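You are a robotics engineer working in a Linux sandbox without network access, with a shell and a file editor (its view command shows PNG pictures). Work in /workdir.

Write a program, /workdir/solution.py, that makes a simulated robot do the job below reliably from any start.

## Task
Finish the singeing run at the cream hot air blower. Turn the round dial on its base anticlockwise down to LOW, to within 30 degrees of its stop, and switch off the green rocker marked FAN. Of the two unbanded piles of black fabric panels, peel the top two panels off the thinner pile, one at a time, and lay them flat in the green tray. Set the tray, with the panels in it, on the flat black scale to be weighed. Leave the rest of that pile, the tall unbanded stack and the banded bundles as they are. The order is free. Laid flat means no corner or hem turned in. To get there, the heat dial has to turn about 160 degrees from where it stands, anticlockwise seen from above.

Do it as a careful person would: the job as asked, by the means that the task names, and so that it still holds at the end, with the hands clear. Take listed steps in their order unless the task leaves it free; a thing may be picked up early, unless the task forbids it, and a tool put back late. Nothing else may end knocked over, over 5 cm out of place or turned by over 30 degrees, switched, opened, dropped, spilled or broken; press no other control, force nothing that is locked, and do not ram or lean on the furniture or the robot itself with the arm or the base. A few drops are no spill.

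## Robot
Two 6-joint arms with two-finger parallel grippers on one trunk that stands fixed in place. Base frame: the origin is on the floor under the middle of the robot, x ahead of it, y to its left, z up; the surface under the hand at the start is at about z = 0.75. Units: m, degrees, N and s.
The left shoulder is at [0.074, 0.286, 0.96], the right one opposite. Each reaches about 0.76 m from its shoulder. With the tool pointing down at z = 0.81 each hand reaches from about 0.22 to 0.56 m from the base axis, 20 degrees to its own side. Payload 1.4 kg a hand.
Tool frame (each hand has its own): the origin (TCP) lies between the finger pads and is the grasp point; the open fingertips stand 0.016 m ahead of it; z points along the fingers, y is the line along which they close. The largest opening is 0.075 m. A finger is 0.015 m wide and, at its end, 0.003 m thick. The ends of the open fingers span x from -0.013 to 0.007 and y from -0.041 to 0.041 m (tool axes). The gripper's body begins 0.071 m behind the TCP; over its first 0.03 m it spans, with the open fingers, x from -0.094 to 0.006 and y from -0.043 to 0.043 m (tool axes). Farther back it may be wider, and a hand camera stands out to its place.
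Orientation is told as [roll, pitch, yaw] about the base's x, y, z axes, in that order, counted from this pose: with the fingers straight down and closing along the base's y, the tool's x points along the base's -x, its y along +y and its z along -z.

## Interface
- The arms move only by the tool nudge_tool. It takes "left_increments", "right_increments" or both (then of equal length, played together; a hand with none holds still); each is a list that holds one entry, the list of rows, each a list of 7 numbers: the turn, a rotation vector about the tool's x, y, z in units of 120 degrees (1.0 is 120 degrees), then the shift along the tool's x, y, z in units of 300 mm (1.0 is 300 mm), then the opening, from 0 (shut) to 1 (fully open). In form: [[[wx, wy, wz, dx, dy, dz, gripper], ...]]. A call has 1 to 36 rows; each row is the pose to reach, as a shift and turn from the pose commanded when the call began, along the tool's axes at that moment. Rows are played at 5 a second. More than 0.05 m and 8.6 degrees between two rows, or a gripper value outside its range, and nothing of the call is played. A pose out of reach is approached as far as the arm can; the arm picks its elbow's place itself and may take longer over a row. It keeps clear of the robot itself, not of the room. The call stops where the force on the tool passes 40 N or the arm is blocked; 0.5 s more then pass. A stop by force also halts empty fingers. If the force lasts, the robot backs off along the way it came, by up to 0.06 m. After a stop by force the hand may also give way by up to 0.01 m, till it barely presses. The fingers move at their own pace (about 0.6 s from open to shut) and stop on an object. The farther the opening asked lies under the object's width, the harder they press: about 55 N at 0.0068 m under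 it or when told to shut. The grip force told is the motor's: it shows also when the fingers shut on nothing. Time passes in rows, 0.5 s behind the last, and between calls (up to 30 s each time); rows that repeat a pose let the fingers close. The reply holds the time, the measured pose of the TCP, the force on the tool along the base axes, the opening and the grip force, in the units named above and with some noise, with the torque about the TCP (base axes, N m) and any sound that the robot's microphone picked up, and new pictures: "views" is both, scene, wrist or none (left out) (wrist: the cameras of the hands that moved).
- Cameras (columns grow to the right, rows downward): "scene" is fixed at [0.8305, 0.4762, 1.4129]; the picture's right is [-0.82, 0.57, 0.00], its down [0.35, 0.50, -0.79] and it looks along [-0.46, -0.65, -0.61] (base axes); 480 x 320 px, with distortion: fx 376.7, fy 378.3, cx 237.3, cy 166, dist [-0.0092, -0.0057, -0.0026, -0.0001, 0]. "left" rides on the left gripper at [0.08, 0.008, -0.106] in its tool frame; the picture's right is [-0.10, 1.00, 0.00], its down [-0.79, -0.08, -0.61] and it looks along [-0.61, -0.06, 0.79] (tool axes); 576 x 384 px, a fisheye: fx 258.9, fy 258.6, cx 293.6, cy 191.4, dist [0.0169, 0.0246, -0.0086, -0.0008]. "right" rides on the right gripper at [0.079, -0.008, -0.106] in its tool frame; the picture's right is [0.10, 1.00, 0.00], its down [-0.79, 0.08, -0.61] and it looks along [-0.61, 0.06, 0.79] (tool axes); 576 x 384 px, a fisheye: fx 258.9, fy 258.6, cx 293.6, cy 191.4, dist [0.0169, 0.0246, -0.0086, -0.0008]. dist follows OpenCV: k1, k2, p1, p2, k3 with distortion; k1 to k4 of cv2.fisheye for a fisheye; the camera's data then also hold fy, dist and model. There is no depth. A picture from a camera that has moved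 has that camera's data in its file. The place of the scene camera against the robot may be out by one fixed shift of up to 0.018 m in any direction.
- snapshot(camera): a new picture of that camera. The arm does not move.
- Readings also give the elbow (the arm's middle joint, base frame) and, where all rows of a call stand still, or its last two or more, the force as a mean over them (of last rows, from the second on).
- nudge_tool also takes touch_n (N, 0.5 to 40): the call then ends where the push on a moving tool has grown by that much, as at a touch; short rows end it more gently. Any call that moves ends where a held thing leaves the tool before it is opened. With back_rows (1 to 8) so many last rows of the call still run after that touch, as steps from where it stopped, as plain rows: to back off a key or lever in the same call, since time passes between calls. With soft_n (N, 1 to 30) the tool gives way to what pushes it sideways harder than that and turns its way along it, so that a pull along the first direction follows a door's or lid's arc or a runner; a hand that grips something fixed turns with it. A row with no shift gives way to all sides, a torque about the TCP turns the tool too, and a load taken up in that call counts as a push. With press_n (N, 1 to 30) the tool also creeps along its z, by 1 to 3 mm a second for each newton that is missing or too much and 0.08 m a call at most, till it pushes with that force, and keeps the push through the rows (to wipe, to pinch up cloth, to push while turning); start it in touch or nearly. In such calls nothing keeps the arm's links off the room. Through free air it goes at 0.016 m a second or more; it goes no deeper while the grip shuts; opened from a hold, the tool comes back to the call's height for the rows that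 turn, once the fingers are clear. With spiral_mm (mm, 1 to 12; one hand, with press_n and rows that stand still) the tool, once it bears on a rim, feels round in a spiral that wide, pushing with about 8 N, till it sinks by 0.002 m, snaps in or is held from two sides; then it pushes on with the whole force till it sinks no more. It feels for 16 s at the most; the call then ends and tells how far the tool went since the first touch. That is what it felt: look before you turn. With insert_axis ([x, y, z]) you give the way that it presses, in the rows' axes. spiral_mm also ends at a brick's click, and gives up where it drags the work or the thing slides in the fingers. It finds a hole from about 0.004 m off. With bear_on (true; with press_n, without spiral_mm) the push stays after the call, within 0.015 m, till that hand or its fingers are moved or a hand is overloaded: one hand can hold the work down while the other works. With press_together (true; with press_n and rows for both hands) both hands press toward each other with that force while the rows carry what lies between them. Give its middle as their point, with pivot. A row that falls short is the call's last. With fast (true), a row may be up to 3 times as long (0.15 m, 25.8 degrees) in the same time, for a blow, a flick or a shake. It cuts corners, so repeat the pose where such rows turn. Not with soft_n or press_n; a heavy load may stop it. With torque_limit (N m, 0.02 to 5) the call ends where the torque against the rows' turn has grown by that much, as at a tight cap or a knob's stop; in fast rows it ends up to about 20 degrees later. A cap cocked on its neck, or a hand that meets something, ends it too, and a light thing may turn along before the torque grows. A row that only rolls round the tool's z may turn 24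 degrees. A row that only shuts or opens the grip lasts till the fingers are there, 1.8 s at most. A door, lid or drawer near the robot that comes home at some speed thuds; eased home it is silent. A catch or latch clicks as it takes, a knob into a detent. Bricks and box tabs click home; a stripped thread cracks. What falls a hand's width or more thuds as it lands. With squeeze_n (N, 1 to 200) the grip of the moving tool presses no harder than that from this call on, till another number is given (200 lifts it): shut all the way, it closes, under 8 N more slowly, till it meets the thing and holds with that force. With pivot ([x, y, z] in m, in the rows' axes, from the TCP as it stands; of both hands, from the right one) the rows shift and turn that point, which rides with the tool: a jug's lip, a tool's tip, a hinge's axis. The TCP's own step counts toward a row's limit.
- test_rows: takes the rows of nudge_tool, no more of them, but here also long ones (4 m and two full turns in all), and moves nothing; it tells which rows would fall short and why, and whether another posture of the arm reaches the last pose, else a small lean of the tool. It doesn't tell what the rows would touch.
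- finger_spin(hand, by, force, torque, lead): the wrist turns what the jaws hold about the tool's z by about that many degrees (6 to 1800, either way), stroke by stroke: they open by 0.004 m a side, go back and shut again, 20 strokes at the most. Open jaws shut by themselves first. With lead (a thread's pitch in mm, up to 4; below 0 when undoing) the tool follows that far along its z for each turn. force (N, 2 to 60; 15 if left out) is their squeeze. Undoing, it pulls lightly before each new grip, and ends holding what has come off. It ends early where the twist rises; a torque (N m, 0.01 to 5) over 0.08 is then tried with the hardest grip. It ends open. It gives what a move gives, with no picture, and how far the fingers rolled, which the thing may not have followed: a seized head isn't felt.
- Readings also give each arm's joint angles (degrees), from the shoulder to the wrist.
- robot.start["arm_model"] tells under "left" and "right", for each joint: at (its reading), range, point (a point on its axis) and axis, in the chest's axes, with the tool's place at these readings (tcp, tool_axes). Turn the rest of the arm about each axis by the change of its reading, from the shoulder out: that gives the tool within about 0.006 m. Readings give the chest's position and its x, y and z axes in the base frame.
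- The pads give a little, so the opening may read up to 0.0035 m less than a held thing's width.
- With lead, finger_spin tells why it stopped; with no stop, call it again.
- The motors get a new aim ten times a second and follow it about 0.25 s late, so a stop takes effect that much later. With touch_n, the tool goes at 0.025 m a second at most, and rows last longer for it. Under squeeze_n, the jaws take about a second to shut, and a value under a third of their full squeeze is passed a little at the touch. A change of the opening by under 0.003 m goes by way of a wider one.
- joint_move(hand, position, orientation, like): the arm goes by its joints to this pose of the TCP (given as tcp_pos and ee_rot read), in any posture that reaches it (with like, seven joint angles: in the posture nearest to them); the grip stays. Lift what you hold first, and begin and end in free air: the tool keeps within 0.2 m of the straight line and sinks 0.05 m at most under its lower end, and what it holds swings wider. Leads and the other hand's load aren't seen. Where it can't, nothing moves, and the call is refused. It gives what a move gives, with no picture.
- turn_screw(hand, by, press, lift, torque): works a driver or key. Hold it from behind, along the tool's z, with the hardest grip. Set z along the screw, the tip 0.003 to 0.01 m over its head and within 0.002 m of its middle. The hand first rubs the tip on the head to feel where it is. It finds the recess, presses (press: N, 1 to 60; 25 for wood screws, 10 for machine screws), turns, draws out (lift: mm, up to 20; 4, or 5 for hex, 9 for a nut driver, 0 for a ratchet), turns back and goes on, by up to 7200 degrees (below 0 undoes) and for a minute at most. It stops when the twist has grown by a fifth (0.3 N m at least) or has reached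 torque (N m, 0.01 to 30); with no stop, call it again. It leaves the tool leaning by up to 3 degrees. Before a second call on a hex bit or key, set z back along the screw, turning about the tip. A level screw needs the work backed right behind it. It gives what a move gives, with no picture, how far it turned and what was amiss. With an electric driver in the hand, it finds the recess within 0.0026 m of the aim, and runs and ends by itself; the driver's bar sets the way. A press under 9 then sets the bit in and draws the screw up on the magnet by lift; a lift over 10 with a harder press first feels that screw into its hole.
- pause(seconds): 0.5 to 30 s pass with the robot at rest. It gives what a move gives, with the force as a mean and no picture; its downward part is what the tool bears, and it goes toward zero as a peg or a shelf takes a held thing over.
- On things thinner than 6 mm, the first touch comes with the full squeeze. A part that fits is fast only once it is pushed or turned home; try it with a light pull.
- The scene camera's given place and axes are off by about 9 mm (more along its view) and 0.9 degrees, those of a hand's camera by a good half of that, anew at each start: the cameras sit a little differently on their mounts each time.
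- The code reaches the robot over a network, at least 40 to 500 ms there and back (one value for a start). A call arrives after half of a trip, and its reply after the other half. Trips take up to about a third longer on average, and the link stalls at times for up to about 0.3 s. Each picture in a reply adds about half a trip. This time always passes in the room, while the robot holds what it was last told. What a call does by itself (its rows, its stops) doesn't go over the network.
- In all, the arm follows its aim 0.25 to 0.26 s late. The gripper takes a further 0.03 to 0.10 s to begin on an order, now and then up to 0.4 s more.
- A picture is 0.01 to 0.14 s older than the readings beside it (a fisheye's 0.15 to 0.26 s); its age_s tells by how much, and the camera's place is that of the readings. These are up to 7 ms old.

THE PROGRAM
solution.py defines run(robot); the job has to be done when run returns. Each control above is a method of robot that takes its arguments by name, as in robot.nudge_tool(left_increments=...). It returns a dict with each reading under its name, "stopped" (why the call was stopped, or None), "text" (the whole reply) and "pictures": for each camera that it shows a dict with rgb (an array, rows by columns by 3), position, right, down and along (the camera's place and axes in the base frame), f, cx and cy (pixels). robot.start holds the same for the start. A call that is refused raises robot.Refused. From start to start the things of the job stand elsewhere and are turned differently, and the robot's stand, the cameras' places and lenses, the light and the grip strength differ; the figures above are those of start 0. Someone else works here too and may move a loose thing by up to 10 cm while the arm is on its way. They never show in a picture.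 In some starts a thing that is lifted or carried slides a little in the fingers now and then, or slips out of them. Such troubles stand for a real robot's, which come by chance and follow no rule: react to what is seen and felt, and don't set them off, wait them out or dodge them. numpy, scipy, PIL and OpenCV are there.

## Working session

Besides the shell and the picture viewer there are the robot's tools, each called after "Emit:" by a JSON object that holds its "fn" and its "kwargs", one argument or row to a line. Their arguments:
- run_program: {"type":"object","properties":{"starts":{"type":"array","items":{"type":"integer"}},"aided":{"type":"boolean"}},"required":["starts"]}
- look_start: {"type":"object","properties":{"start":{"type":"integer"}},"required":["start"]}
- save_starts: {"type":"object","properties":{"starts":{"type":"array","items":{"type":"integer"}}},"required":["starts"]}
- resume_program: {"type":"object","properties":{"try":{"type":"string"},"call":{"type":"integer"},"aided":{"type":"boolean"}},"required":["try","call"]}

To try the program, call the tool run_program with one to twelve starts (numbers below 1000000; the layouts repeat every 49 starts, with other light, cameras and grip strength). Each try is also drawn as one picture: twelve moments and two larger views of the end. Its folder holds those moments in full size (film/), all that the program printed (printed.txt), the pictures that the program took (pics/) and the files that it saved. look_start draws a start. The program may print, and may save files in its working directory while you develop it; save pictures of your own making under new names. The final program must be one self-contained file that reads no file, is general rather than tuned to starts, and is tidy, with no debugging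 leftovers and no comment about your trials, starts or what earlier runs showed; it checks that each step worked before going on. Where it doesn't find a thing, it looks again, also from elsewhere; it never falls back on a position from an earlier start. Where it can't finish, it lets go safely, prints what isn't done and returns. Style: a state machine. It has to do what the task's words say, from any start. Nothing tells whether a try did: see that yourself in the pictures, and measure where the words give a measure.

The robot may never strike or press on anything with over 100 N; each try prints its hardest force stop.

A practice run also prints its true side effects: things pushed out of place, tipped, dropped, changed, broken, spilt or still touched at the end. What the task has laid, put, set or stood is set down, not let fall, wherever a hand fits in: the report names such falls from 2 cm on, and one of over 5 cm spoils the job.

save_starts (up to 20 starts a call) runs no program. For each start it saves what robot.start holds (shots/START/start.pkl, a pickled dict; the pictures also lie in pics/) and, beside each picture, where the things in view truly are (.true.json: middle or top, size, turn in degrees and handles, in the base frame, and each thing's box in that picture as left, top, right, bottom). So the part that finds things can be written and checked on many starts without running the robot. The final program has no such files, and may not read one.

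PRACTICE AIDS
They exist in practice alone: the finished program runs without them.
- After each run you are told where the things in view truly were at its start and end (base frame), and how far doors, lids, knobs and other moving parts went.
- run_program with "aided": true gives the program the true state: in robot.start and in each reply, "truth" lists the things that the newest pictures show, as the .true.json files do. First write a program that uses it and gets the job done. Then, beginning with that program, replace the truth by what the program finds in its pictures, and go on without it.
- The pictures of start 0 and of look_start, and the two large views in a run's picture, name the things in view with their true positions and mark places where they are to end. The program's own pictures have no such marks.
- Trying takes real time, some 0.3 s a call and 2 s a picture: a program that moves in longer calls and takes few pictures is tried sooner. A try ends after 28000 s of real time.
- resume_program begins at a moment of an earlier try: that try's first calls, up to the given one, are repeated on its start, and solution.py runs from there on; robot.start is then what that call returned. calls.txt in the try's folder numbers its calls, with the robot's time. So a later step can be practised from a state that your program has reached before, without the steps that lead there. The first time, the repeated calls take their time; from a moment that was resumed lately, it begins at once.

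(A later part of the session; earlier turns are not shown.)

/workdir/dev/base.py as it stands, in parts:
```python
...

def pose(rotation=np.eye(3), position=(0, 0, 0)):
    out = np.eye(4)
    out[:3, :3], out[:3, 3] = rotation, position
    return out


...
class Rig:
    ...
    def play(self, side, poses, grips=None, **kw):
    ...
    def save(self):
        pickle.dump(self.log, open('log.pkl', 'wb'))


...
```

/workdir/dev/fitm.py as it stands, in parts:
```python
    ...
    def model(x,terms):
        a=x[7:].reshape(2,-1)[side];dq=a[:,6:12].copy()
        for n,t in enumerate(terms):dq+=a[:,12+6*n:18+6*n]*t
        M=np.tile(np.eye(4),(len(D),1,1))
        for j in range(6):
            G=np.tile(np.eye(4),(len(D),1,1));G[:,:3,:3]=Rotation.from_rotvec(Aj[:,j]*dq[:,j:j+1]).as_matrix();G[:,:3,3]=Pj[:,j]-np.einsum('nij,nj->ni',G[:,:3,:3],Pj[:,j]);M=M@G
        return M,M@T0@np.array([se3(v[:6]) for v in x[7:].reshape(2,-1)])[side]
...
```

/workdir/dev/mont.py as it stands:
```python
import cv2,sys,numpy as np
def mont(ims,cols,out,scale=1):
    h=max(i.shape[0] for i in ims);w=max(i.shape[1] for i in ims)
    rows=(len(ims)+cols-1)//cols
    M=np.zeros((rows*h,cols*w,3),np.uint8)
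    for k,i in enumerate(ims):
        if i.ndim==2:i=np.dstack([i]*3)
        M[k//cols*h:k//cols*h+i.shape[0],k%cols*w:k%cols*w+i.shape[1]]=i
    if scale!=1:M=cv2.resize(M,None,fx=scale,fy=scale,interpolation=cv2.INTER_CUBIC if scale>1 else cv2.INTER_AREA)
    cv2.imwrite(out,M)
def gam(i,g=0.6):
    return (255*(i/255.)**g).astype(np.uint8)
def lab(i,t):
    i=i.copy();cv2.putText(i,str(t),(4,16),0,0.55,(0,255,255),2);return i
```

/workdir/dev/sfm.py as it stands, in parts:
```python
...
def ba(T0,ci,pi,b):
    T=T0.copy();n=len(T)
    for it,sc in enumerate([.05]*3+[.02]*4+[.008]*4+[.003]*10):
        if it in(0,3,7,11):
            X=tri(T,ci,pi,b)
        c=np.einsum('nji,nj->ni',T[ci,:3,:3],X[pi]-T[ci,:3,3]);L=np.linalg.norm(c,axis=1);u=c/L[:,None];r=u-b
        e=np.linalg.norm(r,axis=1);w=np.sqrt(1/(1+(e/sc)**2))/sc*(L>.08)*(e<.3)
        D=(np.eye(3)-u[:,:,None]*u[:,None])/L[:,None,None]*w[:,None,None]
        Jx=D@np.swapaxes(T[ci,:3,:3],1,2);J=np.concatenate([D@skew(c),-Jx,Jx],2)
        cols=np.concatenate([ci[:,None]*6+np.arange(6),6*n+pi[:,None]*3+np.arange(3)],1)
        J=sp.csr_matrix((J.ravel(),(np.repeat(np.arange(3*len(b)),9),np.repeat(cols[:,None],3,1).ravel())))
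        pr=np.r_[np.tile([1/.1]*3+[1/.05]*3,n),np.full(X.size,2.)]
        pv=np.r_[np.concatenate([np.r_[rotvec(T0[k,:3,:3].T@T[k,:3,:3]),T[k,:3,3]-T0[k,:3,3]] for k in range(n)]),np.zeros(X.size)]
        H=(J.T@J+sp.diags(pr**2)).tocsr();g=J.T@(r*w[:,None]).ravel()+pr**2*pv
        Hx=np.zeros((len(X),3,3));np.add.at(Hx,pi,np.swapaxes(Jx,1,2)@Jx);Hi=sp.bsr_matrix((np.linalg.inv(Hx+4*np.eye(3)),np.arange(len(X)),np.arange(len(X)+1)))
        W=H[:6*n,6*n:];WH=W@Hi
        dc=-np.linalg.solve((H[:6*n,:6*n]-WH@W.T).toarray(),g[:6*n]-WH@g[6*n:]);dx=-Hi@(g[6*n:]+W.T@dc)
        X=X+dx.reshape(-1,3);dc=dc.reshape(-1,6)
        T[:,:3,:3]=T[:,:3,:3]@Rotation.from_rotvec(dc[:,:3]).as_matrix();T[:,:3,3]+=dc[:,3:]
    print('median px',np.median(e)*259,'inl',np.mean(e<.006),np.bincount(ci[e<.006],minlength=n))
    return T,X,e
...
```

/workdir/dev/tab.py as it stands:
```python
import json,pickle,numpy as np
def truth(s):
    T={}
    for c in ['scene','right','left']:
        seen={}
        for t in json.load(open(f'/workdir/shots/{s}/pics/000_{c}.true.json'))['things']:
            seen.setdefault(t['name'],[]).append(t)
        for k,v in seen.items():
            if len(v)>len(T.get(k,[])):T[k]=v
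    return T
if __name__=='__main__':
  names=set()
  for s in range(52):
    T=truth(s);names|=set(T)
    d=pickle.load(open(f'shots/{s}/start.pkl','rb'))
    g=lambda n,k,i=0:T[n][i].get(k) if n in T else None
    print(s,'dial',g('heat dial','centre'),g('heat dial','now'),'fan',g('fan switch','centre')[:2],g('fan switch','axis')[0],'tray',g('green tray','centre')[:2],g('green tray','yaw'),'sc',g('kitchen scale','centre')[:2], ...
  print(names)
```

```bash
cd /workdir/dev; cat > p1_geometry.py <<'E'
import itertools

import cv2
import numpy as np
from scipy import ndimage, sparse
from scipy.optimize import least_squares, minimize
from scipy.sparse.csgraph import connected_components
from scipy.spatial.transform import Rotation

# ----------------------------------------------------------------------------
# Poses and the arms' kinematics (metres and degrees)
# ----------------------------------------------------------------------------

SIDES = ("left", "right")
UP = np.array([0.0, 0.0, 1.0])
FINGERS_DOWN = np.diag([-1.0, 1.0, -1.0])
SHOULDER = {"left": np.array([0.06, 0.3, 0.96]), "right": np.array([0.06, -0.3, 0.96])}
SHOULDER_LINK, UPPER_ARM, FOREARM, WRIST_LINK = 0.02, 0.264, 0.25224, 0.074
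FOREARM_CRANK = np.radians(13.76)
WRIST_TO_TCP = np.array([0.044, 0.0, 0.1663])
FULL_GAP = 0.075
TIP = 0.016


def spin(axis, degrees):
    """Rotation matrix about named base axes."""
    return Rotation.from_euler(axis, degrees, degrees=True).as_matrix()


def from_rotvec(vector):
    return cv2.Rodrigues(np.asarray(vector, float))[0]


def rotvec(matrix):
    return Rotation.from_matrix(matrix[:3, :3]).as_rotvec()


def pose(rotation=np.eye(3), position=(0, 0, 0)):
    out = np.eye(4)
    out[:3, :3], out[:3, 3] = rotation, position
    return out


def inverse(frame):
    return pose(frame[:3, :3].T, -frame[:3, :3].T @ frame[:3, 3])


def carry(frame, points):
    """Points given in a frame, told in that frame's parent."""
    return np.asarray(points, float) @ frame[:3, :3].T + frame[:3, 3]


def shifted(frame, shift):
    return pose(frame[:3, :3], frame[:3, 3] + shift)


def level(x, y, z, yaw):
    """An upright frame."""
    return pose(from_rotvec(UP * np.radians(yaw)), (x, y, z))


def bearing(vector):
    return float(np.degrees(np.arctan2(vector[1], vector[0])))


def towards(degrees):
    return np.array([np.cos(np.radians(degrees)), np.sin(np.radians(degrees)), 0.0])


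def wrap(degrees, period=360):
    return (degrees + period / 2) % period - period / 2


def attitude(heading, lean=0, roll=0):
    """Tool axes: the fingers lean from straight down towards the heading, then roll."""
    return (from_rotvec(UP * np.radians(heading)) @ from_rotvec([0, -np.radians(lean), 0])
            @ FINGERS_DOWN @ from_rotvec(UP * np.radians(roll)))


def between(a, b, share):
    turn = from_rotvec(rotvec(a[:3, :3].T @ b[:3, :3]) * share)
    return pose(a[:3, :3] @ turn, a[:3, 3] + share * (b[:3, 3] - a[:3, 3]))


def apart(a, b):
    """Distance and angle between two poses."""
    cosine = (np.sum(a[:3, :3] * b[:3, :3]) - 1) / 2
    return np.linalg.norm(a[:3, 3] - b[:3, 3]), np.degrees(np.arccos(np.clip(cosine, -1, 1)))


def joints_for(side, tool):
    """Joint angles (radians, in the right arm's signs) and the shoulder-to-wrist stretch."""
    x, y, z = tool[:3, :3].T
    wrist = tool[:3, 3] - tool[:3, :3] @ WRIST_TO_TCP - SHOULDER[side]
    swing = np.arctan2(wrist[1], wrist[0])
    out = np.array([np.cos(swing), np.sin(swing), 0])
    dip = np.arctan2(-z[2], z @ out)
    hinge = np.sin(dip) * out + np.cos(dip) * UP
    far = wrist @ out - SHOULDER_LINK - WRIST_LINK * np.cos(dip)
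    high = wrist[2] + WRIST_LINK * np.sin(dip)
    stretch = np.hypot(far, high)
    a, b = UPPER_ARM, FOREARM
    elbow = np.pi + FOREARM_CRANK - np.arccos(np.clip((a * a + b * b - stretch ** 2) / (2 * a * b), -1, 1))
    lift = np.arctan2(far, high) - np.arccos(np.clip((a * a + stretch ** 2 - b * b) / (2 * a * stretch), -1, 1))
    sideways = np.arccos(np.clip(z[1] * out[0] - z[0] * out[1], -1, 1))
    roll = np.arctan2(y @ hinge, -x @ hinge)
    return np.array([swing, lift, elbow, dip - lift - elbow + np.pi / 2, sideways, roll]), stretch


def arm_at(side, joints):
    """The tool's pose, and the places of shoulder, elbow, forearm's end and wrist."""
    swing, lift, elbow, bend, sideways, roll = joints
    out = np.array([np.cos(swing), np.sin(swing), 0])
    across = np.array([-out[1], out[0], 0])

    def pointing(from_up):
        return np.sin(from_up) * out + np.cos(from_up) * UP

    last = lift + elbow + bend
    chain = SHOULDER[side] + np.cumsum([SHOULDER_LINK * out, UPPER_ARM * pointing(lift),
                                        FOREARM * pointing(lift + elbow - FOREARM_CRANK),
                                        WRIST_LINK * pointing(last)], axis=0)
    z = np.sin(sideways) * pointing(last) + np.cos(sideways) * across
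    y = np.sin(sideways) * across - np.cos(sideways) * pointing(last)
    axes = np.column_stack([pointing(last + np.pi / 2), y, z]) @ from_rotvec(UP * roll)
    return pose(axes, chain[3] + axes @ WRIST_TO_TCP), chain


def sag(joints):
    """How far the joints give under the arm's own weight."""
    lift, elbow, bend = joints[1:4]
    arm_lever = UPPER_ARM * np.sin(lift) + FOREARM * np.sin(lift + elbow - FOREARM_CRANK)
    hand_lever = np.sin(lift + elbow + bend)
    return np.radians([0, arm_lever, 0, 0.4 * hand_lever + 0.2 * np.tanh(14 * hand_lever), 0, 0])


def true_pose(side, read, offsets):
    """Where the tool is when the motors read this pose and the joints have these offsets."""
    joints = joints_for(side, read)[0]
    return arm_at(side, joints + offsets + sag(joints))[0] @ inverse(arm_at(side, joints)[0]) @ read


def read_pose(side, tool, offsets):
    """The inverse of true_pose."""
    joints = joints_for(side, tool)[0]
    read = joints - offsets
    return arm_at(side, read - sag(read - sag(read)))[0] @ inverse(arm_at(side, joints)[0]) @ tool
E
cat > p2_camera.py <<'E'


# ----------------------------------------------------------------------------
# Pictures, and calibration of the arms and hand cameras from the pictures
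# ----------------------------------------------------------------------------

class Calibration:
    """One arm's joint offsets and the error of its camera's mount."""

    def __init__(self):
        self.offsets = np.zeros(6)
        self.mount = np.zeros(6)


class View:
    """A picture with its camera."""

    def __init__(self, picture, side=None, read=None, calibration=None):
        self.rgb = picture["rgb"]
        self.side, self.read = side, read
        self.fisheye = picture.get("model") == "fisheye"
        self.focal = np.array([picture["f"], picture.get("fy", picture["f"])])
        self.centre = np.array([picture["cx"], picture["cy"]])
        self.dist = np.array(picture.get("dist", np.zeros(5)), float)
        u, _, v = np.linalg.svd(np.column_stack([picture["right"], picture["down"], picture["along"]]))
        self.given = pose(u @ v, picture["position"])
        self.camera = self.given if side is None else self.placed(calibration.offsets, calibration.mount)
        self.clear = self._clear_of_hand()
        self._features = None

    def placed(self, offsets, mount):
        """The camera's pose for these joint offsets and this mount error."""
        return (true_pose(self.side, self.read, offsets) @ inverse(self.read) @ self.given
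                @ pose(from_rotvec(mount[:3]), mount[3:]))

    def pixels(self, points, camera=None):
        camera = self.camera if camera is None else camera
        local = (np.asarray(points, float) - camera[:3, 3]) @ camera[:3, :3]
        k = self.dist
        radius = np.hypot(local[..., 0], local[..., 1]) + 1e-12
        angle = np.minimum(np.arctan2(radius, local[..., 2]), 1.5 if self.fisheye else 1.0)
        if self.fisheye:
            bent = angle * np.polyval([k[3], k[2], k[1], k[0], 1], angle ** 2)
        else:
            bent = np.tan(angle) * np.polyval([k[1], k[0], 1], np.tan(angle) ** 2)
        return local[..., :2] * (bent / radius)[..., None] * self.focal + self.centre

    def rays(self, pixels):
        """Unit vectors in the camera's own axes."""
        matrix = np.array([[self.focal[0], 0, self.centre[0]], [0, self.focal[1], self.centre[1]], [0, 0, 1]])
        straighten = cv2.fisheye.undistortPoints if self.fisheye else cv2.undistortPoints
        flat = straighten(np.asarray(pixels, float).reshape(-1, 1, 2), matrix, self.dist).reshape(-1, 2)
        rays = np.column_stack([flat, np.ones(len(flat))])
        return rays / np.linalg.norm(rays, axis=1, keepdims=True)

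    def at_height(self, pixels, z):
        """Where the pixels' rays meet a level plane."""
        rays = self.rays(pixels) @ self.camera[:3, :3].T
        return self.camera[:3, 3] + rays * (z - self.camera[2, 3]) / np.minimum(rays[:, 2:], -1e-3)

    def _clear_of_hand(self, gap=FULL_GAP):
        """Mask of the pixels that show the room rather than the hand or the lens's rim."""
        mask = np.ones(self.rgb.shape[:2], np.uint8)
        if self.side is None:
            return mask
        rows, columns = np.indices(mask.shape)
        mask[np.hypot(columns - self.centre[0], rows - self.centre[1]) > 1.1 * self.focal[0]] = 0
        parts = [[(x, sign * (gap / 2 + y), z) for x, z, wide in
                  ((0.013, 0.022, 0.01), (-0.015, 0.022, 0.01), (0.012, -0.06, 0.03), (-0.07, -0.06, 0.03))
                  for y in (-0.009, wide)] for sign in (-1, 1)]
        parts.append(list(itertools.product((-0.08, 0.01), (-0.06, 0, 0.06), (-0.06, -0.11))))
        for part in parts:
            outline = self.pixels(carry(self.read, part), self.given).astype(np.int32)
            cv2.fillConvexPoly(mask, cv2.convexHull(outline), 0)
        return mask

    def features(self):
        """Rays and descriptors of the picture's corners and blobs."""
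        if self._features is None:
            grey = np.uint8(16 * np.sqrt(cv2.cvtColor(self.rgb, cv2.COLOR_RGB2GRAY).astype(np.float32)))
            keys, words = cv2.SIFT_create(1800, contrastThreshold=0.014).detectAndCompute(grey, self.clear)
            if not keys:
                return np.zeros((0, 3)), np.zeros((0, 128), np.float32)
            self._features = (self.rays(np.array([key.pt for key in keys]) - 0.25),
                              np.sqrt(words / words.sum(axis=1, keepdims=True)))
        return self._features


def matches(one, other):
    """Indices of the features that two views share."""
    (rays_a, words_a), (rays_b, words_b) = one.features(), other.features()
    none = np.zeros((2, 0), int)
    if min(len(rays_a), len(rays_b)) < 20:
        return none
    alike = words_a @ words_b.T
    a, b = np.arange(len(alike)), alike.argmax(axis=1)
    best, mutual = alike[a, b], alike.argmax(axis=0)[b] == a
    alike[a, b] = 0
    baseline = other.camera[:3, 3] - one.camera[:3, 3]
    off_plane = np.cross(rays_a @ one.camera[:3, :3].T, rays_b[b] @ other.camera[:3, :3].T) @ baseline
    good = (mutual & (1 - best < 0.6 * (1 - alike.max(axis=1)))
            & (np.abs(off_plane) < 0.15 * np.linalg.norm(baseline) + 0.003))
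    a, b = a[good], b[good]
    if len(a) < 16:
        return none
    agree = cv2.findEssentialMat(rays_a[a, :2] / rays_a[a, 2:], rays_b[b, :2] / rays_b[b, 2:],
                                 np.eye(3), cv2.USAC_DEFAULT, 0.99, 0.005)[1]
    return none if agree is None or agree.sum() < 13 else np.array([a, b])[:, agree[:, 0] > 0]


def feature_tracks(views):
    """For every sighting of a point seen three times or more: its view, its point and its ray."""
    counts = [len(view.features()[0]) for view in views]
    first = np.concatenate([[0], np.cumsum(counts)])
    links = np.hstack([matches(views[i], views[j]) + first[[i, j], None]
                       for i, j in itertools.combinations(range(len(views)), 2)])
    graph = sparse.coo_matrix((np.ones(links.shape[1]), tuple(links)), shape=(first[-1], first[-1]))
    point = connected_components(graph, directed=False)[1]
    owner = np.repeat(np.arange(len(views)), counts)
    sightings = np.zeros((point.max() + 1, len(views)), int)
    np.add.at(sightings, (point, owner), 1)
    keep = ((sightings.sum(axis=1) >= 3) & (sightings.max(axis=1) == 1))[point]
    rays = np.vstack([view.features()[0] for view in views])
    return owner[keep], np.unique(point[keep], return_inverse=True)[1], rays[keep]


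def summed(index, values, size):
    out = np.zeros((size,) + values.shape[1:])
    np.add.at(out, index, values)
    return out


def calibrate(views, calibrations):
    """Bundle adjustment of joint offsets, camera mounts and each view's joint play.

    Updates the calibrations and the views' cameras, and returns for each side how
    many sightings agree with the result.
    """
    owner, point, seen = feature_tracks(views)
    if len(owner) < 100:
        return dict.fromkeys(SIDES, 0)
    n, m = len(views), point.max() + 1
    spread = np.concatenate([np.radians([1.5, 0.6, 0.6, 2.5, 2, 2, 0.4, 0.4, 0.4]), [0.003, 0.003, 0.006]] * 2
                            + [np.radians([0.12, 0.05, 0.05, 0.12, 0.15, 0.12])] * n)
    used = [np.r_[12 * SIDES.index(view.side) + np.arange(12), 24 + 6 * k + np.arange(6)]
            for k, view in enumerate(views)]
    unknowns, weight = np.zeros(len(spread)), np.ones(len(owner))

    def place(view, own):
        return view.placed(own[:6] + own[12:], own[6:12])

    for tolerance in (0.05, 0.03, 0.02, 0.01, 0.006, 0.004, 0.003, 0.002, 0.002, 0.002, 0.002):
        cameras = np.array([place(view, unknowns[own]) for view, own in zip(views, used)])
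        slopes = np.zeros((n, 6, len(unknowns)))
        for k, (view, own) in enumerate(zip(views, used)):
            for column, nudge in zip(own, 1e-6 * np.eye(18)):
                moved = inverse(cameras[k]) @ place(view, unknowns[own] + nudge)
                slopes[k, :, column] = 1e6 * moved[[2, 0, 1, 0, 1, 2], [1, 2, 0, 3, 3, 3]]
        slopes = slopes.reshape(6 * n, -1)
        axes, origin = cameras[owner, :3, :3], cameras[owner, :3, 3]
        world = np.einsum("nij,nj->ni", axes, seen)
        sideways = np.eye(3) - world[:, :, None] * world[:, None]
        pull = weight
        for _ in range(3):
            normal = summed(point, sideways * pull[:, None, None], m) + 1e-9 * np.eye(3)
            right = summed(point, sideways @ origin[..., None] * pull[:, None, None], m)
            local = np.einsum("nji,nj->ni", axes, np.linalg.solve(normal, right)[point, :, 0] - origin)
            depth = np.linalg.norm(local, axis=1) + 1e-9
            unit = local / depth[:, None]
            error = np.linalg.norm(unit - seen, axis=1)
            weight = 1 / (1 + (error / tolerance) ** 2)
            pull = weight / np.maximum(depth, 0.1) ** 2
        trust = (np.sqrt(weight) * (depth > 0.1) * (error < 0.3) / (0.7 * tolerance))[:, None, None]
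        bend = trust * (np.eye(3) - unit[:, :, None] * unit[:, None]) / depth[:, None, None]
        jacobian = np.concatenate([bend @ np.cross(np.eye(3), local[:, None]), -bend,
                                   bend @ axes.transpose(0, 2, 1), trust * (unit - seen)[..., None]], axis=2)
        square = jacobian.transpose(0, 2, 1) @ jacobian
        by_view, by_point = summed(owner, square, n), summed(point, square, m)
        mixed = summed(point * n + owner, square[:, :6, 6:9], m * n).reshape(m, 6 * n, 3)
        reduced = mixed @ np.linalg.inv(by_point[:, 6:9, 6:9] + 1e-6 * np.eye(3))
        curve = sparse.block_diag(by_view[:, :6, :6]).toarray() - np.tensordot(reduced, mixed, ([0, 2], [0, 2]))
        slope = by_view[:, :6, 9].ravel() - np.einsum("mij,mj->i", reduced, by_point[:, 6:9, 9])
        unknowns -= np.linalg.solve(slopes.T @ curve @ slopes + np.diag(spread ** -2),
                                    slopes.T @ slope + unknowns / spread ** 2)
    for view, own in zip(views, used):
        view.camera = place(view, unknowns[own])
    for side, own in zip(SIDES, unknowns[:24].reshape(2, 12)):
        calibrations[side].offsets, calibrations[side].mount = own[:6], own[6:]
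    sides = np.array([view.side for view in views])[owner]
    return {side: int(np.sum((sides == side) & (error < 0.005))) for side in SIDES}
E
cat > lib.py <<'E'
import glob,pickle,sys,time,os,json
for _f in sorted(glob.glob('/workdir/dev/p[0-9]_*.py')):exec(compile(open(_f).read(),_f,'exec'))
from mont import mont,gam,lab
np.set_printoptions(precision=3,suppress=True,linewidth=200)
def rd(st,s):return pose(spin('xyz',st[s+'_ee_rot'])@FINGERS_DOWN,st[s+'_tcp_pos'])
def oldviews(run,idx=None):
    L=[e for e in pickle.load(open(f'/workdir/runs/{run}/log.pkl','rb')) if e['cam']!='scene']
    if idx is not None:L=[L[i] for i in idx]
    C={s:Calibration() for s in SIDES}
    V=[View(e['reply']['pictures'][e['cam']],e['cam'],rd(e['state'],e['cam']),C[e['cam']]) for e in L]
    for v,e in zip(V,L):v.truth=e['reply'].get('truth')
    return V,C
E
cat > t1.py <<'E'
from lib import *
T=pose(attitude(20,30,40),[.4,.1,.9]);print(apart(arm_at('left',joints_for('left',T)[0])[0],T))
rng=np.random.default_rng(0)
for run in ('005_start0','005_start1'):
    V,C=oldviews(run);t=time.time();print(calibrate(V,C),time.time()-t)
    pickle.dump(([v.camera for v in V],{s:(C[s].offsets,C[s].mount) for s in C}),open(f'cal_{run}.pkl','wb'))
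    for s in SIDES:print(np.degrees(C[s].offsets),np.degrees(C[s].mount[:3]),C[s].mount[3:]*1000)
    for n in (6,6,8,8,10):
        v,c=oldviews(run,np.r_[rng.choice(30,n,False),30+rng.choice(30,n,False)]);t=time.time();r=calibrate(v,c)
        T=pose(attitude(0,25),[.58,0,.78])
        print(n,r,round(time.time()-t,1),*[((true_pose(s,T,c[s].offsets)-true_pose(s,T,C[s].offsets))[:3,3]*1000).round(1) for s in SIDES],*[((c[s].mount-C[s].mount)[3:]*1000).round(1) for s in SIDES])
mont([(gam(v.rgb[...,::-1])*(.6+.4*v.clear[...,None])).astype(np.uint8) for v in (V[0],V[31])],2,'../view/a.png')
E
python3 t1.py
```

```text
(np.float64(1.1443916996305594e-16), np.float64(0.0))
{'left': 6857, 'right': 9610} 11.054237127304077
[-0.463  0.288  0.16   1.052  0.759  3.   ] [-0.417  0.216  0.374] [-1.169  1.842  7.876]
[-0.263  0.214  0.457  2.576  0.791 -1.436] [ 0.205 -0.123 -0.025] [-2.667 -5.931 -1.046]
6 {'left': 309, 'right': 203} 1.1 [-1.  -0.2 -1.2] [-0.1 -1.  -1.3] [ 0.5 -0.  -0.3] [ 0.2  1.  -1.4]
6 {'left': 324, 'right': 648} 1.1 [ 1.1 -0.3  0.3] [ 0.7 -0.5 -0.7] [ 0.7 -0.2  0. ] [-0.2  1.  -0.6]
8 {'left': 609, 'right': 1276} 1.7 [-0.3 -0.2  0.3] [-0.7  0.4  0. ] [ 0.4 -0.3 -0.3] [ 0.4  0.6 -0. ]
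8 {'left': 682, 'right': 1192} 1.7 [ 0.1 -0.9 -0.2] [-1.1  0.7  0.5] [ 0.2  0.2 -1.3] [-0.4  0.9  0.7]
10 {'left': 1065, 'right': 1927} 2.3 [-0.5 -1.5  0.2] [ 0.5 -0.3  0.6] [ 0.   0.3 -0.3] [ 0.2 -0.6 -0.4]
{'left': 6935, 'right': 12700} 11.812824964523315
[-2.641 -0.444 -0.131 -2.487  0.668 -2.336] [-0.478  0.204 -0.007] [ 1.11  -1.395  0.519]
[-2.485 -0.41   0.488  3.958  1.606 -0.406] [-0.522  0.384  0.457] [-2.351 -1.492 10.813]
6 {'left': 482, 'right': 1570} 1.2 [-0.5 -1.8  0. ] [-0.8  0.1 -1.4] [-0.2 -0.3  0. ] [-0.1  0.1 -1.1]
6 {'left': 441, 'right': 611} 1.2 [2.2 1.8 1.7] [1.8 0.7 2.8] [-1.  -0.3 -1. ] [ 0.3 -0.5  0.5]
8 {'left': 571, 'right': 1480} 1.6 [ 1.5  2.9 -2.5] [-0.5  1.  -5.2] [ 0.2  0.4 -1.9] [ 0.2  1.2 -1.8]
8 {'left': 498, 'right': 1225} 1.6 [0.9 1.2 0.7] [ 0.6 -0.8 -1.5] [ 0.6  0.7 -0.1] [ 0.5  0.5 -1.4]
10 {'left': 1233, 'right': 2447} 2.3 [0.  0.1 0.7] [ 0.5 -0.1  1. ] [0.5 0.3 0.1] [0.1 0.  0.2]
```

View /workdir/view/a.png

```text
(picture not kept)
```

```bash
cd /workdir/dev; cat >> lib.py <<'E'
def calviews(run):
    V,C=oldviews(run);cams,c=pickle.load(open(f'/workdir/dev/cal_{run}.pkl','rb'))
    for v,T in zip(V,cams):v.camera=T
    for s in SIDES:C[s].offsets,C[s].mount=c[s]
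    return V,C
def mosaic(V,x0,x1,y0,y1,z,res,pw=4):
    xs=np.arange(x1,x0,-res);ys=np.arange(y1,y0,-res)
    G=np.stack(np.broadcast_arrays(xs[:,None],ys[None],z),-1);S=0;W=1e-9
    for v in V:
        uv=v.pixels(G).astype(np.float32);d=v.camera[:3,3]-G;L=np.linalg.norm(d,axis=-1)
        w=cv2.remap(v.clear,uv,None,cv2.INTER_NEAREST)*(d[...,2]/L**2)**pw
        S=S+w[...,None]*cv2.remap(v.rgb,uv,None,cv2.INTER_CUBIC);W=W+w
    return np.clip(S/W[...,None],0,255).astype(np.uint8)[...,::-1].copy()
E
cat > t2.py <<'E'
from lib import *
from tab import truth
out=[]
for run,s in (('005_start0',0),('005_start1',1)):
    V,C=calviews(run);T=truth(s)
    def tile(c,z,h,pts):
        res=2*h/560;im=gam(mosaic(V,c[0]-h,c[0]+h,c[1]-h,c[1]+h,z,res),.65)
        for p in pts:cv2.drawMarker(im,(int(round((c[1]+h-p[1])/res)),int(round((c[0]+h-p[0])/res))),(0,0,255),0,9,1)
        return im
    d=np.array(T['heat dial'][0]['centre']);out.append(tile(d+[.04,0,0],.786,.09,[d,T['fan switch'][0]['centre'],d+[.093,-.022,0]]))
    p=T['black quarter panel'][0];out.append(tile(p['centre'],.767,.12,p['own_corners']+[p['centre']]))
    p=np.array(T['kitchen scale'][0]['centre']);out.append(tile(p,.768,.14,[p+[a*.11,b*.085,0] for a in(-1,1) for b in(-1,1)]+[T['kitchen scale tare button'][0]['centre']]))
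mont(out,3,'../view/a.png')
E
python3 t2.py
```

```text
(no output)
```

View /workdir/view/a.png

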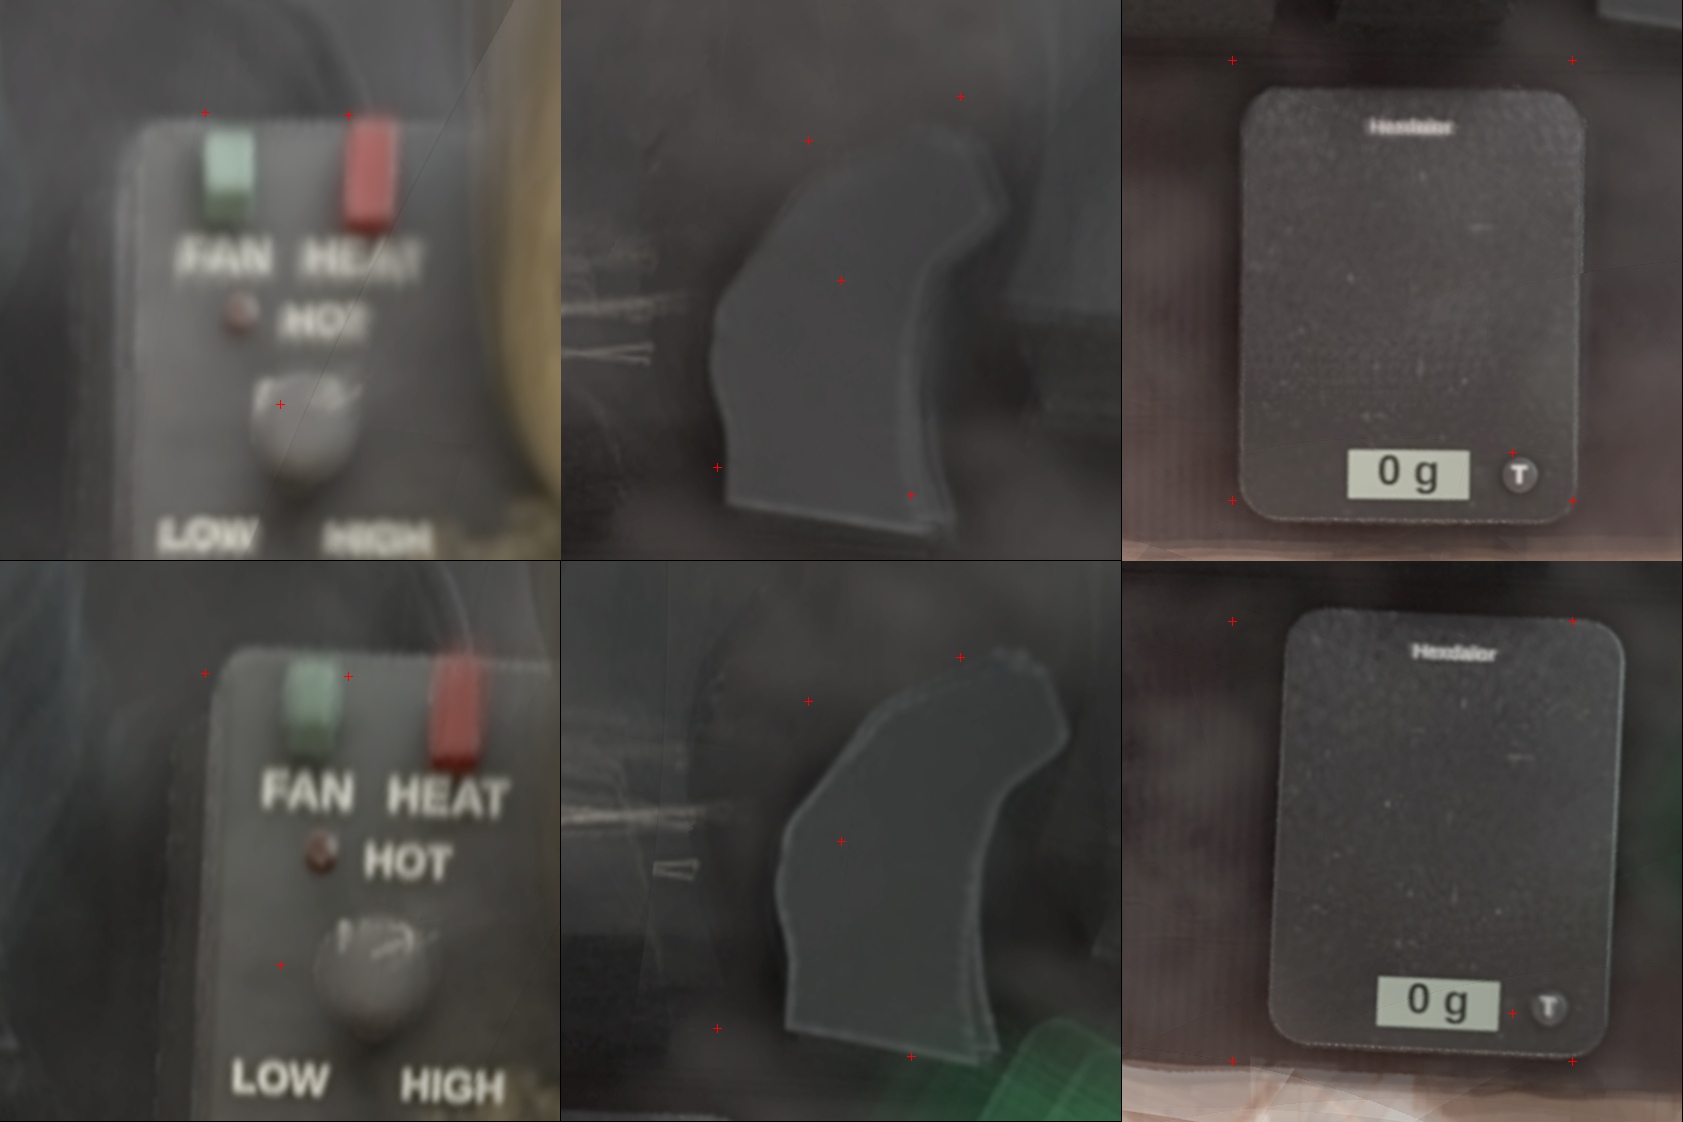

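```bash
cd /workdir/dev; python3 - <<'E'
import re
s=open('p1_geometry.py').read()
i=s.index('def true_pose')
s=s[:i]+'''def true_pose(side, read, errors):
    """Where the tool is when the motors read this pose; errors: six joint offsets and a shift."""
    joints = joints_for(side, read)[0]
    moved = arm_at(side, joints + errors[:6] + sag(joints))[0]
    return shifted(moved @ inverse(arm_at(side, joints)[0]) @ read, errors[6:9])


def read_pose(side, tool, errors):
    """The inverse of true_pose."""
    tool = shifted(tool, -errors[6:9])
    joints = joints_for(side, tool)[0]
    read = joints - errors[:6]
    return arm_at(side, read - sag(read - sag(read)))[0] @ inverse(arm_at(side, joints)[0]) @ tool
'''
open('p1_geometry.py','w').write(s)
s=open('p2_camera.py').read()
s=s[:s.index('class Calibration')]+s[s.index('class View'):]
s=s.replace('calibration=None','errors=None').replace('self.placed(calibration.offsets, calibration.mount)','self.placed(errors)')
s=s.replace('''    def placed(self, offsets, mount):
        """The camera's pose for these joint offsets and this mount error."""
        return (true_pose(self.side, self.read, offsets) @ inverse(self.read) @ self.given
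                @ pose(from_rotvec(mount[:3]), mount[3:]))''','''    def placed(self, errors):
        """The camera's pose; errors: those of true_pose, then the turn and shift of the mount."""
        return (true_pose(self.side, self.read, errors) @ inverse(self.read) @ self.given
                @ pose(from_rotvec(errors[9:12]), errors[12:15]))''')
s=s.replace('def calibrate(views, calibrations)','def calibrate(views, errors)')
s=s.replace('''[np.radians([1.5, 0.6, 0.6, 2.5, 2, 2, 0.4, 0.4, 0.4]), [0.003, 0.003, 0.006]] * 2
''','''[np.radians([0.5, 0.5, 0.5, 2.5, 2, 2]), [0.012] * 3,
                             np.radians([0.4] * 3), [0.003, 0.003, 0.006]] * 2
''')
s=s.replace('12 * SIDES.index(view.side) + np.arange(12), 24 + 6','15 * SIDES.index(view.side) + np.arange(15), 30 + 6')
s=s.replace('view.placed(own[:6] + own[12:], own[6:12])','view.placed(np.r_[own[:6] + own[15:], own[6:15]])').replace('np.eye(18)','np.eye(21)')
s=s.replace('''    for side, own in zip(SIDES, unknowns[:24].reshape(2, 12)):
        calibrations[side].offsets, calibrations[side].mount = own[:6], own[6:]
''','''    errors.update(zip(SIDES, unknowns[:30].reshape(2, 15)))
''')
s=s.replace('''            local = np.einsum("nji,nj->ni", axes, np.linalg.solve(normal, right)[point, :, 0] - origin)
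''','''            cloud = np.linalg.solve(normal, right)[..., 0]
            local = np.einsum("nji,nj->ni", axes, cloud[point] - origin)
''')
s=s.replace('''    return {side: int(np.sum((sides == side) & (error < 0.005))) for side in SIDES}''','''    agree = error < 0.005
    sharp = (summed(point, agree, m) >= 3) & (np.linalg.eigvalsh(normal)[:, 0] > 0.06)
    return {side: int(np.sum(agree[sides == side])) for side in SIDES}, cloud[sharp]''')
s=s.replace('return dict.fromkeys(SIDES, 0)','return dict.fromkeys(SIDES, 0), np.zeros((0, 3))')
s=s.replace('''    Updates the calibrations and the views' cameras, and returns for each side how
    many sightings agree with the result.''','''    Updates the arms' errors and the views' cameras. Returns how many sightings of each
    side agree with the result, and the points that were well located.''')
open('p2_camera.py','w').write(s)
s=open('lib.py').read()
s=s.replace('Calibration()','np.zeros(15)').replace("    for s in SIDES:C[s].offsets,C[s].mount=c[s]\n    return V,C","    return V,c")
open('lib.py','w').write(s)
E
cat > t1.py <<'E'
from lib import *
for run in ('005_start0','005_start1','005_start22'):
    V,C=oldviews(run);n,X=calibrate(V,C);print(n,len(X))
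    pickle.dump(([v.camera for v in V],C),open(f'cal_{run}.pkl','wb'));np.save(f'cloud_{run}.npy',X)
    t=X[(abs(X[:,2]-.75)<.03)&(X[:,0]>.3)&(X[:,0]<.9)];h,e=np.histogram(t[:,2],60);z=e[h.argmax()];t=t[abs(t[:,2]-z)<.004];print('table',z,len(t),np.linalg.lstsq(np.c_[t[:,:2]-[.5,0],np.ones(len(t))],t[:,2],rcond=None)[0])
    for s in SIDES:
        c=C[s];T=pose(attitude(0,0),[.38,.2 if s=='left' else -.2,.81])
        print(np.degrees(c[:6]),c[6:9]*1000,np.degrees(c[9:12]),c[12:]*1000,'tip',(true_pose(s,T,c)-T)[:3,3]*1000)
E
python3 t1.py; python3 t2.py
```

```text
{'left': 6858, 'right': 9609} 1777
table 0.7468790243858024 720 [-0.009 -0.002  0.747]
[-0.125  0.303  0.149  1.051  0.765  2.989] [-1.757  0.239 -0.083] [-0.414  0.218  0.375] [-1.167  1.826  7.878] tip [-9.356  1.594 -3.103]
[ 0.095  0.238  0.457  2.561  0.788 -1.425] [ 1.864 -0.091  0.031] [ 0.207 -0.124 -0.028] [-2.656 -5.94  -1.036] tip [-12.348  -6.919  -2.347]
{'left': 6939, 'right': 12702} 2177
table 0.7509520611842875 1137 [-0.004 -0.004  0.75 ]
[-0.292 -0.238  0.006 -2.73   0.631 -2.384] [-12.966   1.557   2.024] [-0.465  0.213 -0.025] [ 0.898 -2.197  1.047] tip [-3.226 -6.669 -0.243]
[ 0.057 -0.263  0.332  4.011  1.501 -0.281] [12.886 -1.596 -1.994] [-0.503  0.366  0.428] [-2.325 -1.02  10.19 ] tip [ -4.473 -10.777  -0.062]
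{'left': 7047, 'right': 18159} 2708
table 0.7493003292860193 1752 [-0.006  0.     0.749]
[-0.322 -0.03  -0.258  0.601 -2.378 -1.725] [-0.995 -0.92  -0.047] [0.061 0.365 0.074] [ 2.365  1.039 -7.553] tip [-1.321  3.075 -1.01 ]
[ 0.305  0.055  0.102  0.067 -0.55  -1.551] [0.504 0.177 0.586] [-0.114  0.222 -0.114] [ 4.356  1.152 -2.04 ] tip [-2.4    1.674 -1.817]
```

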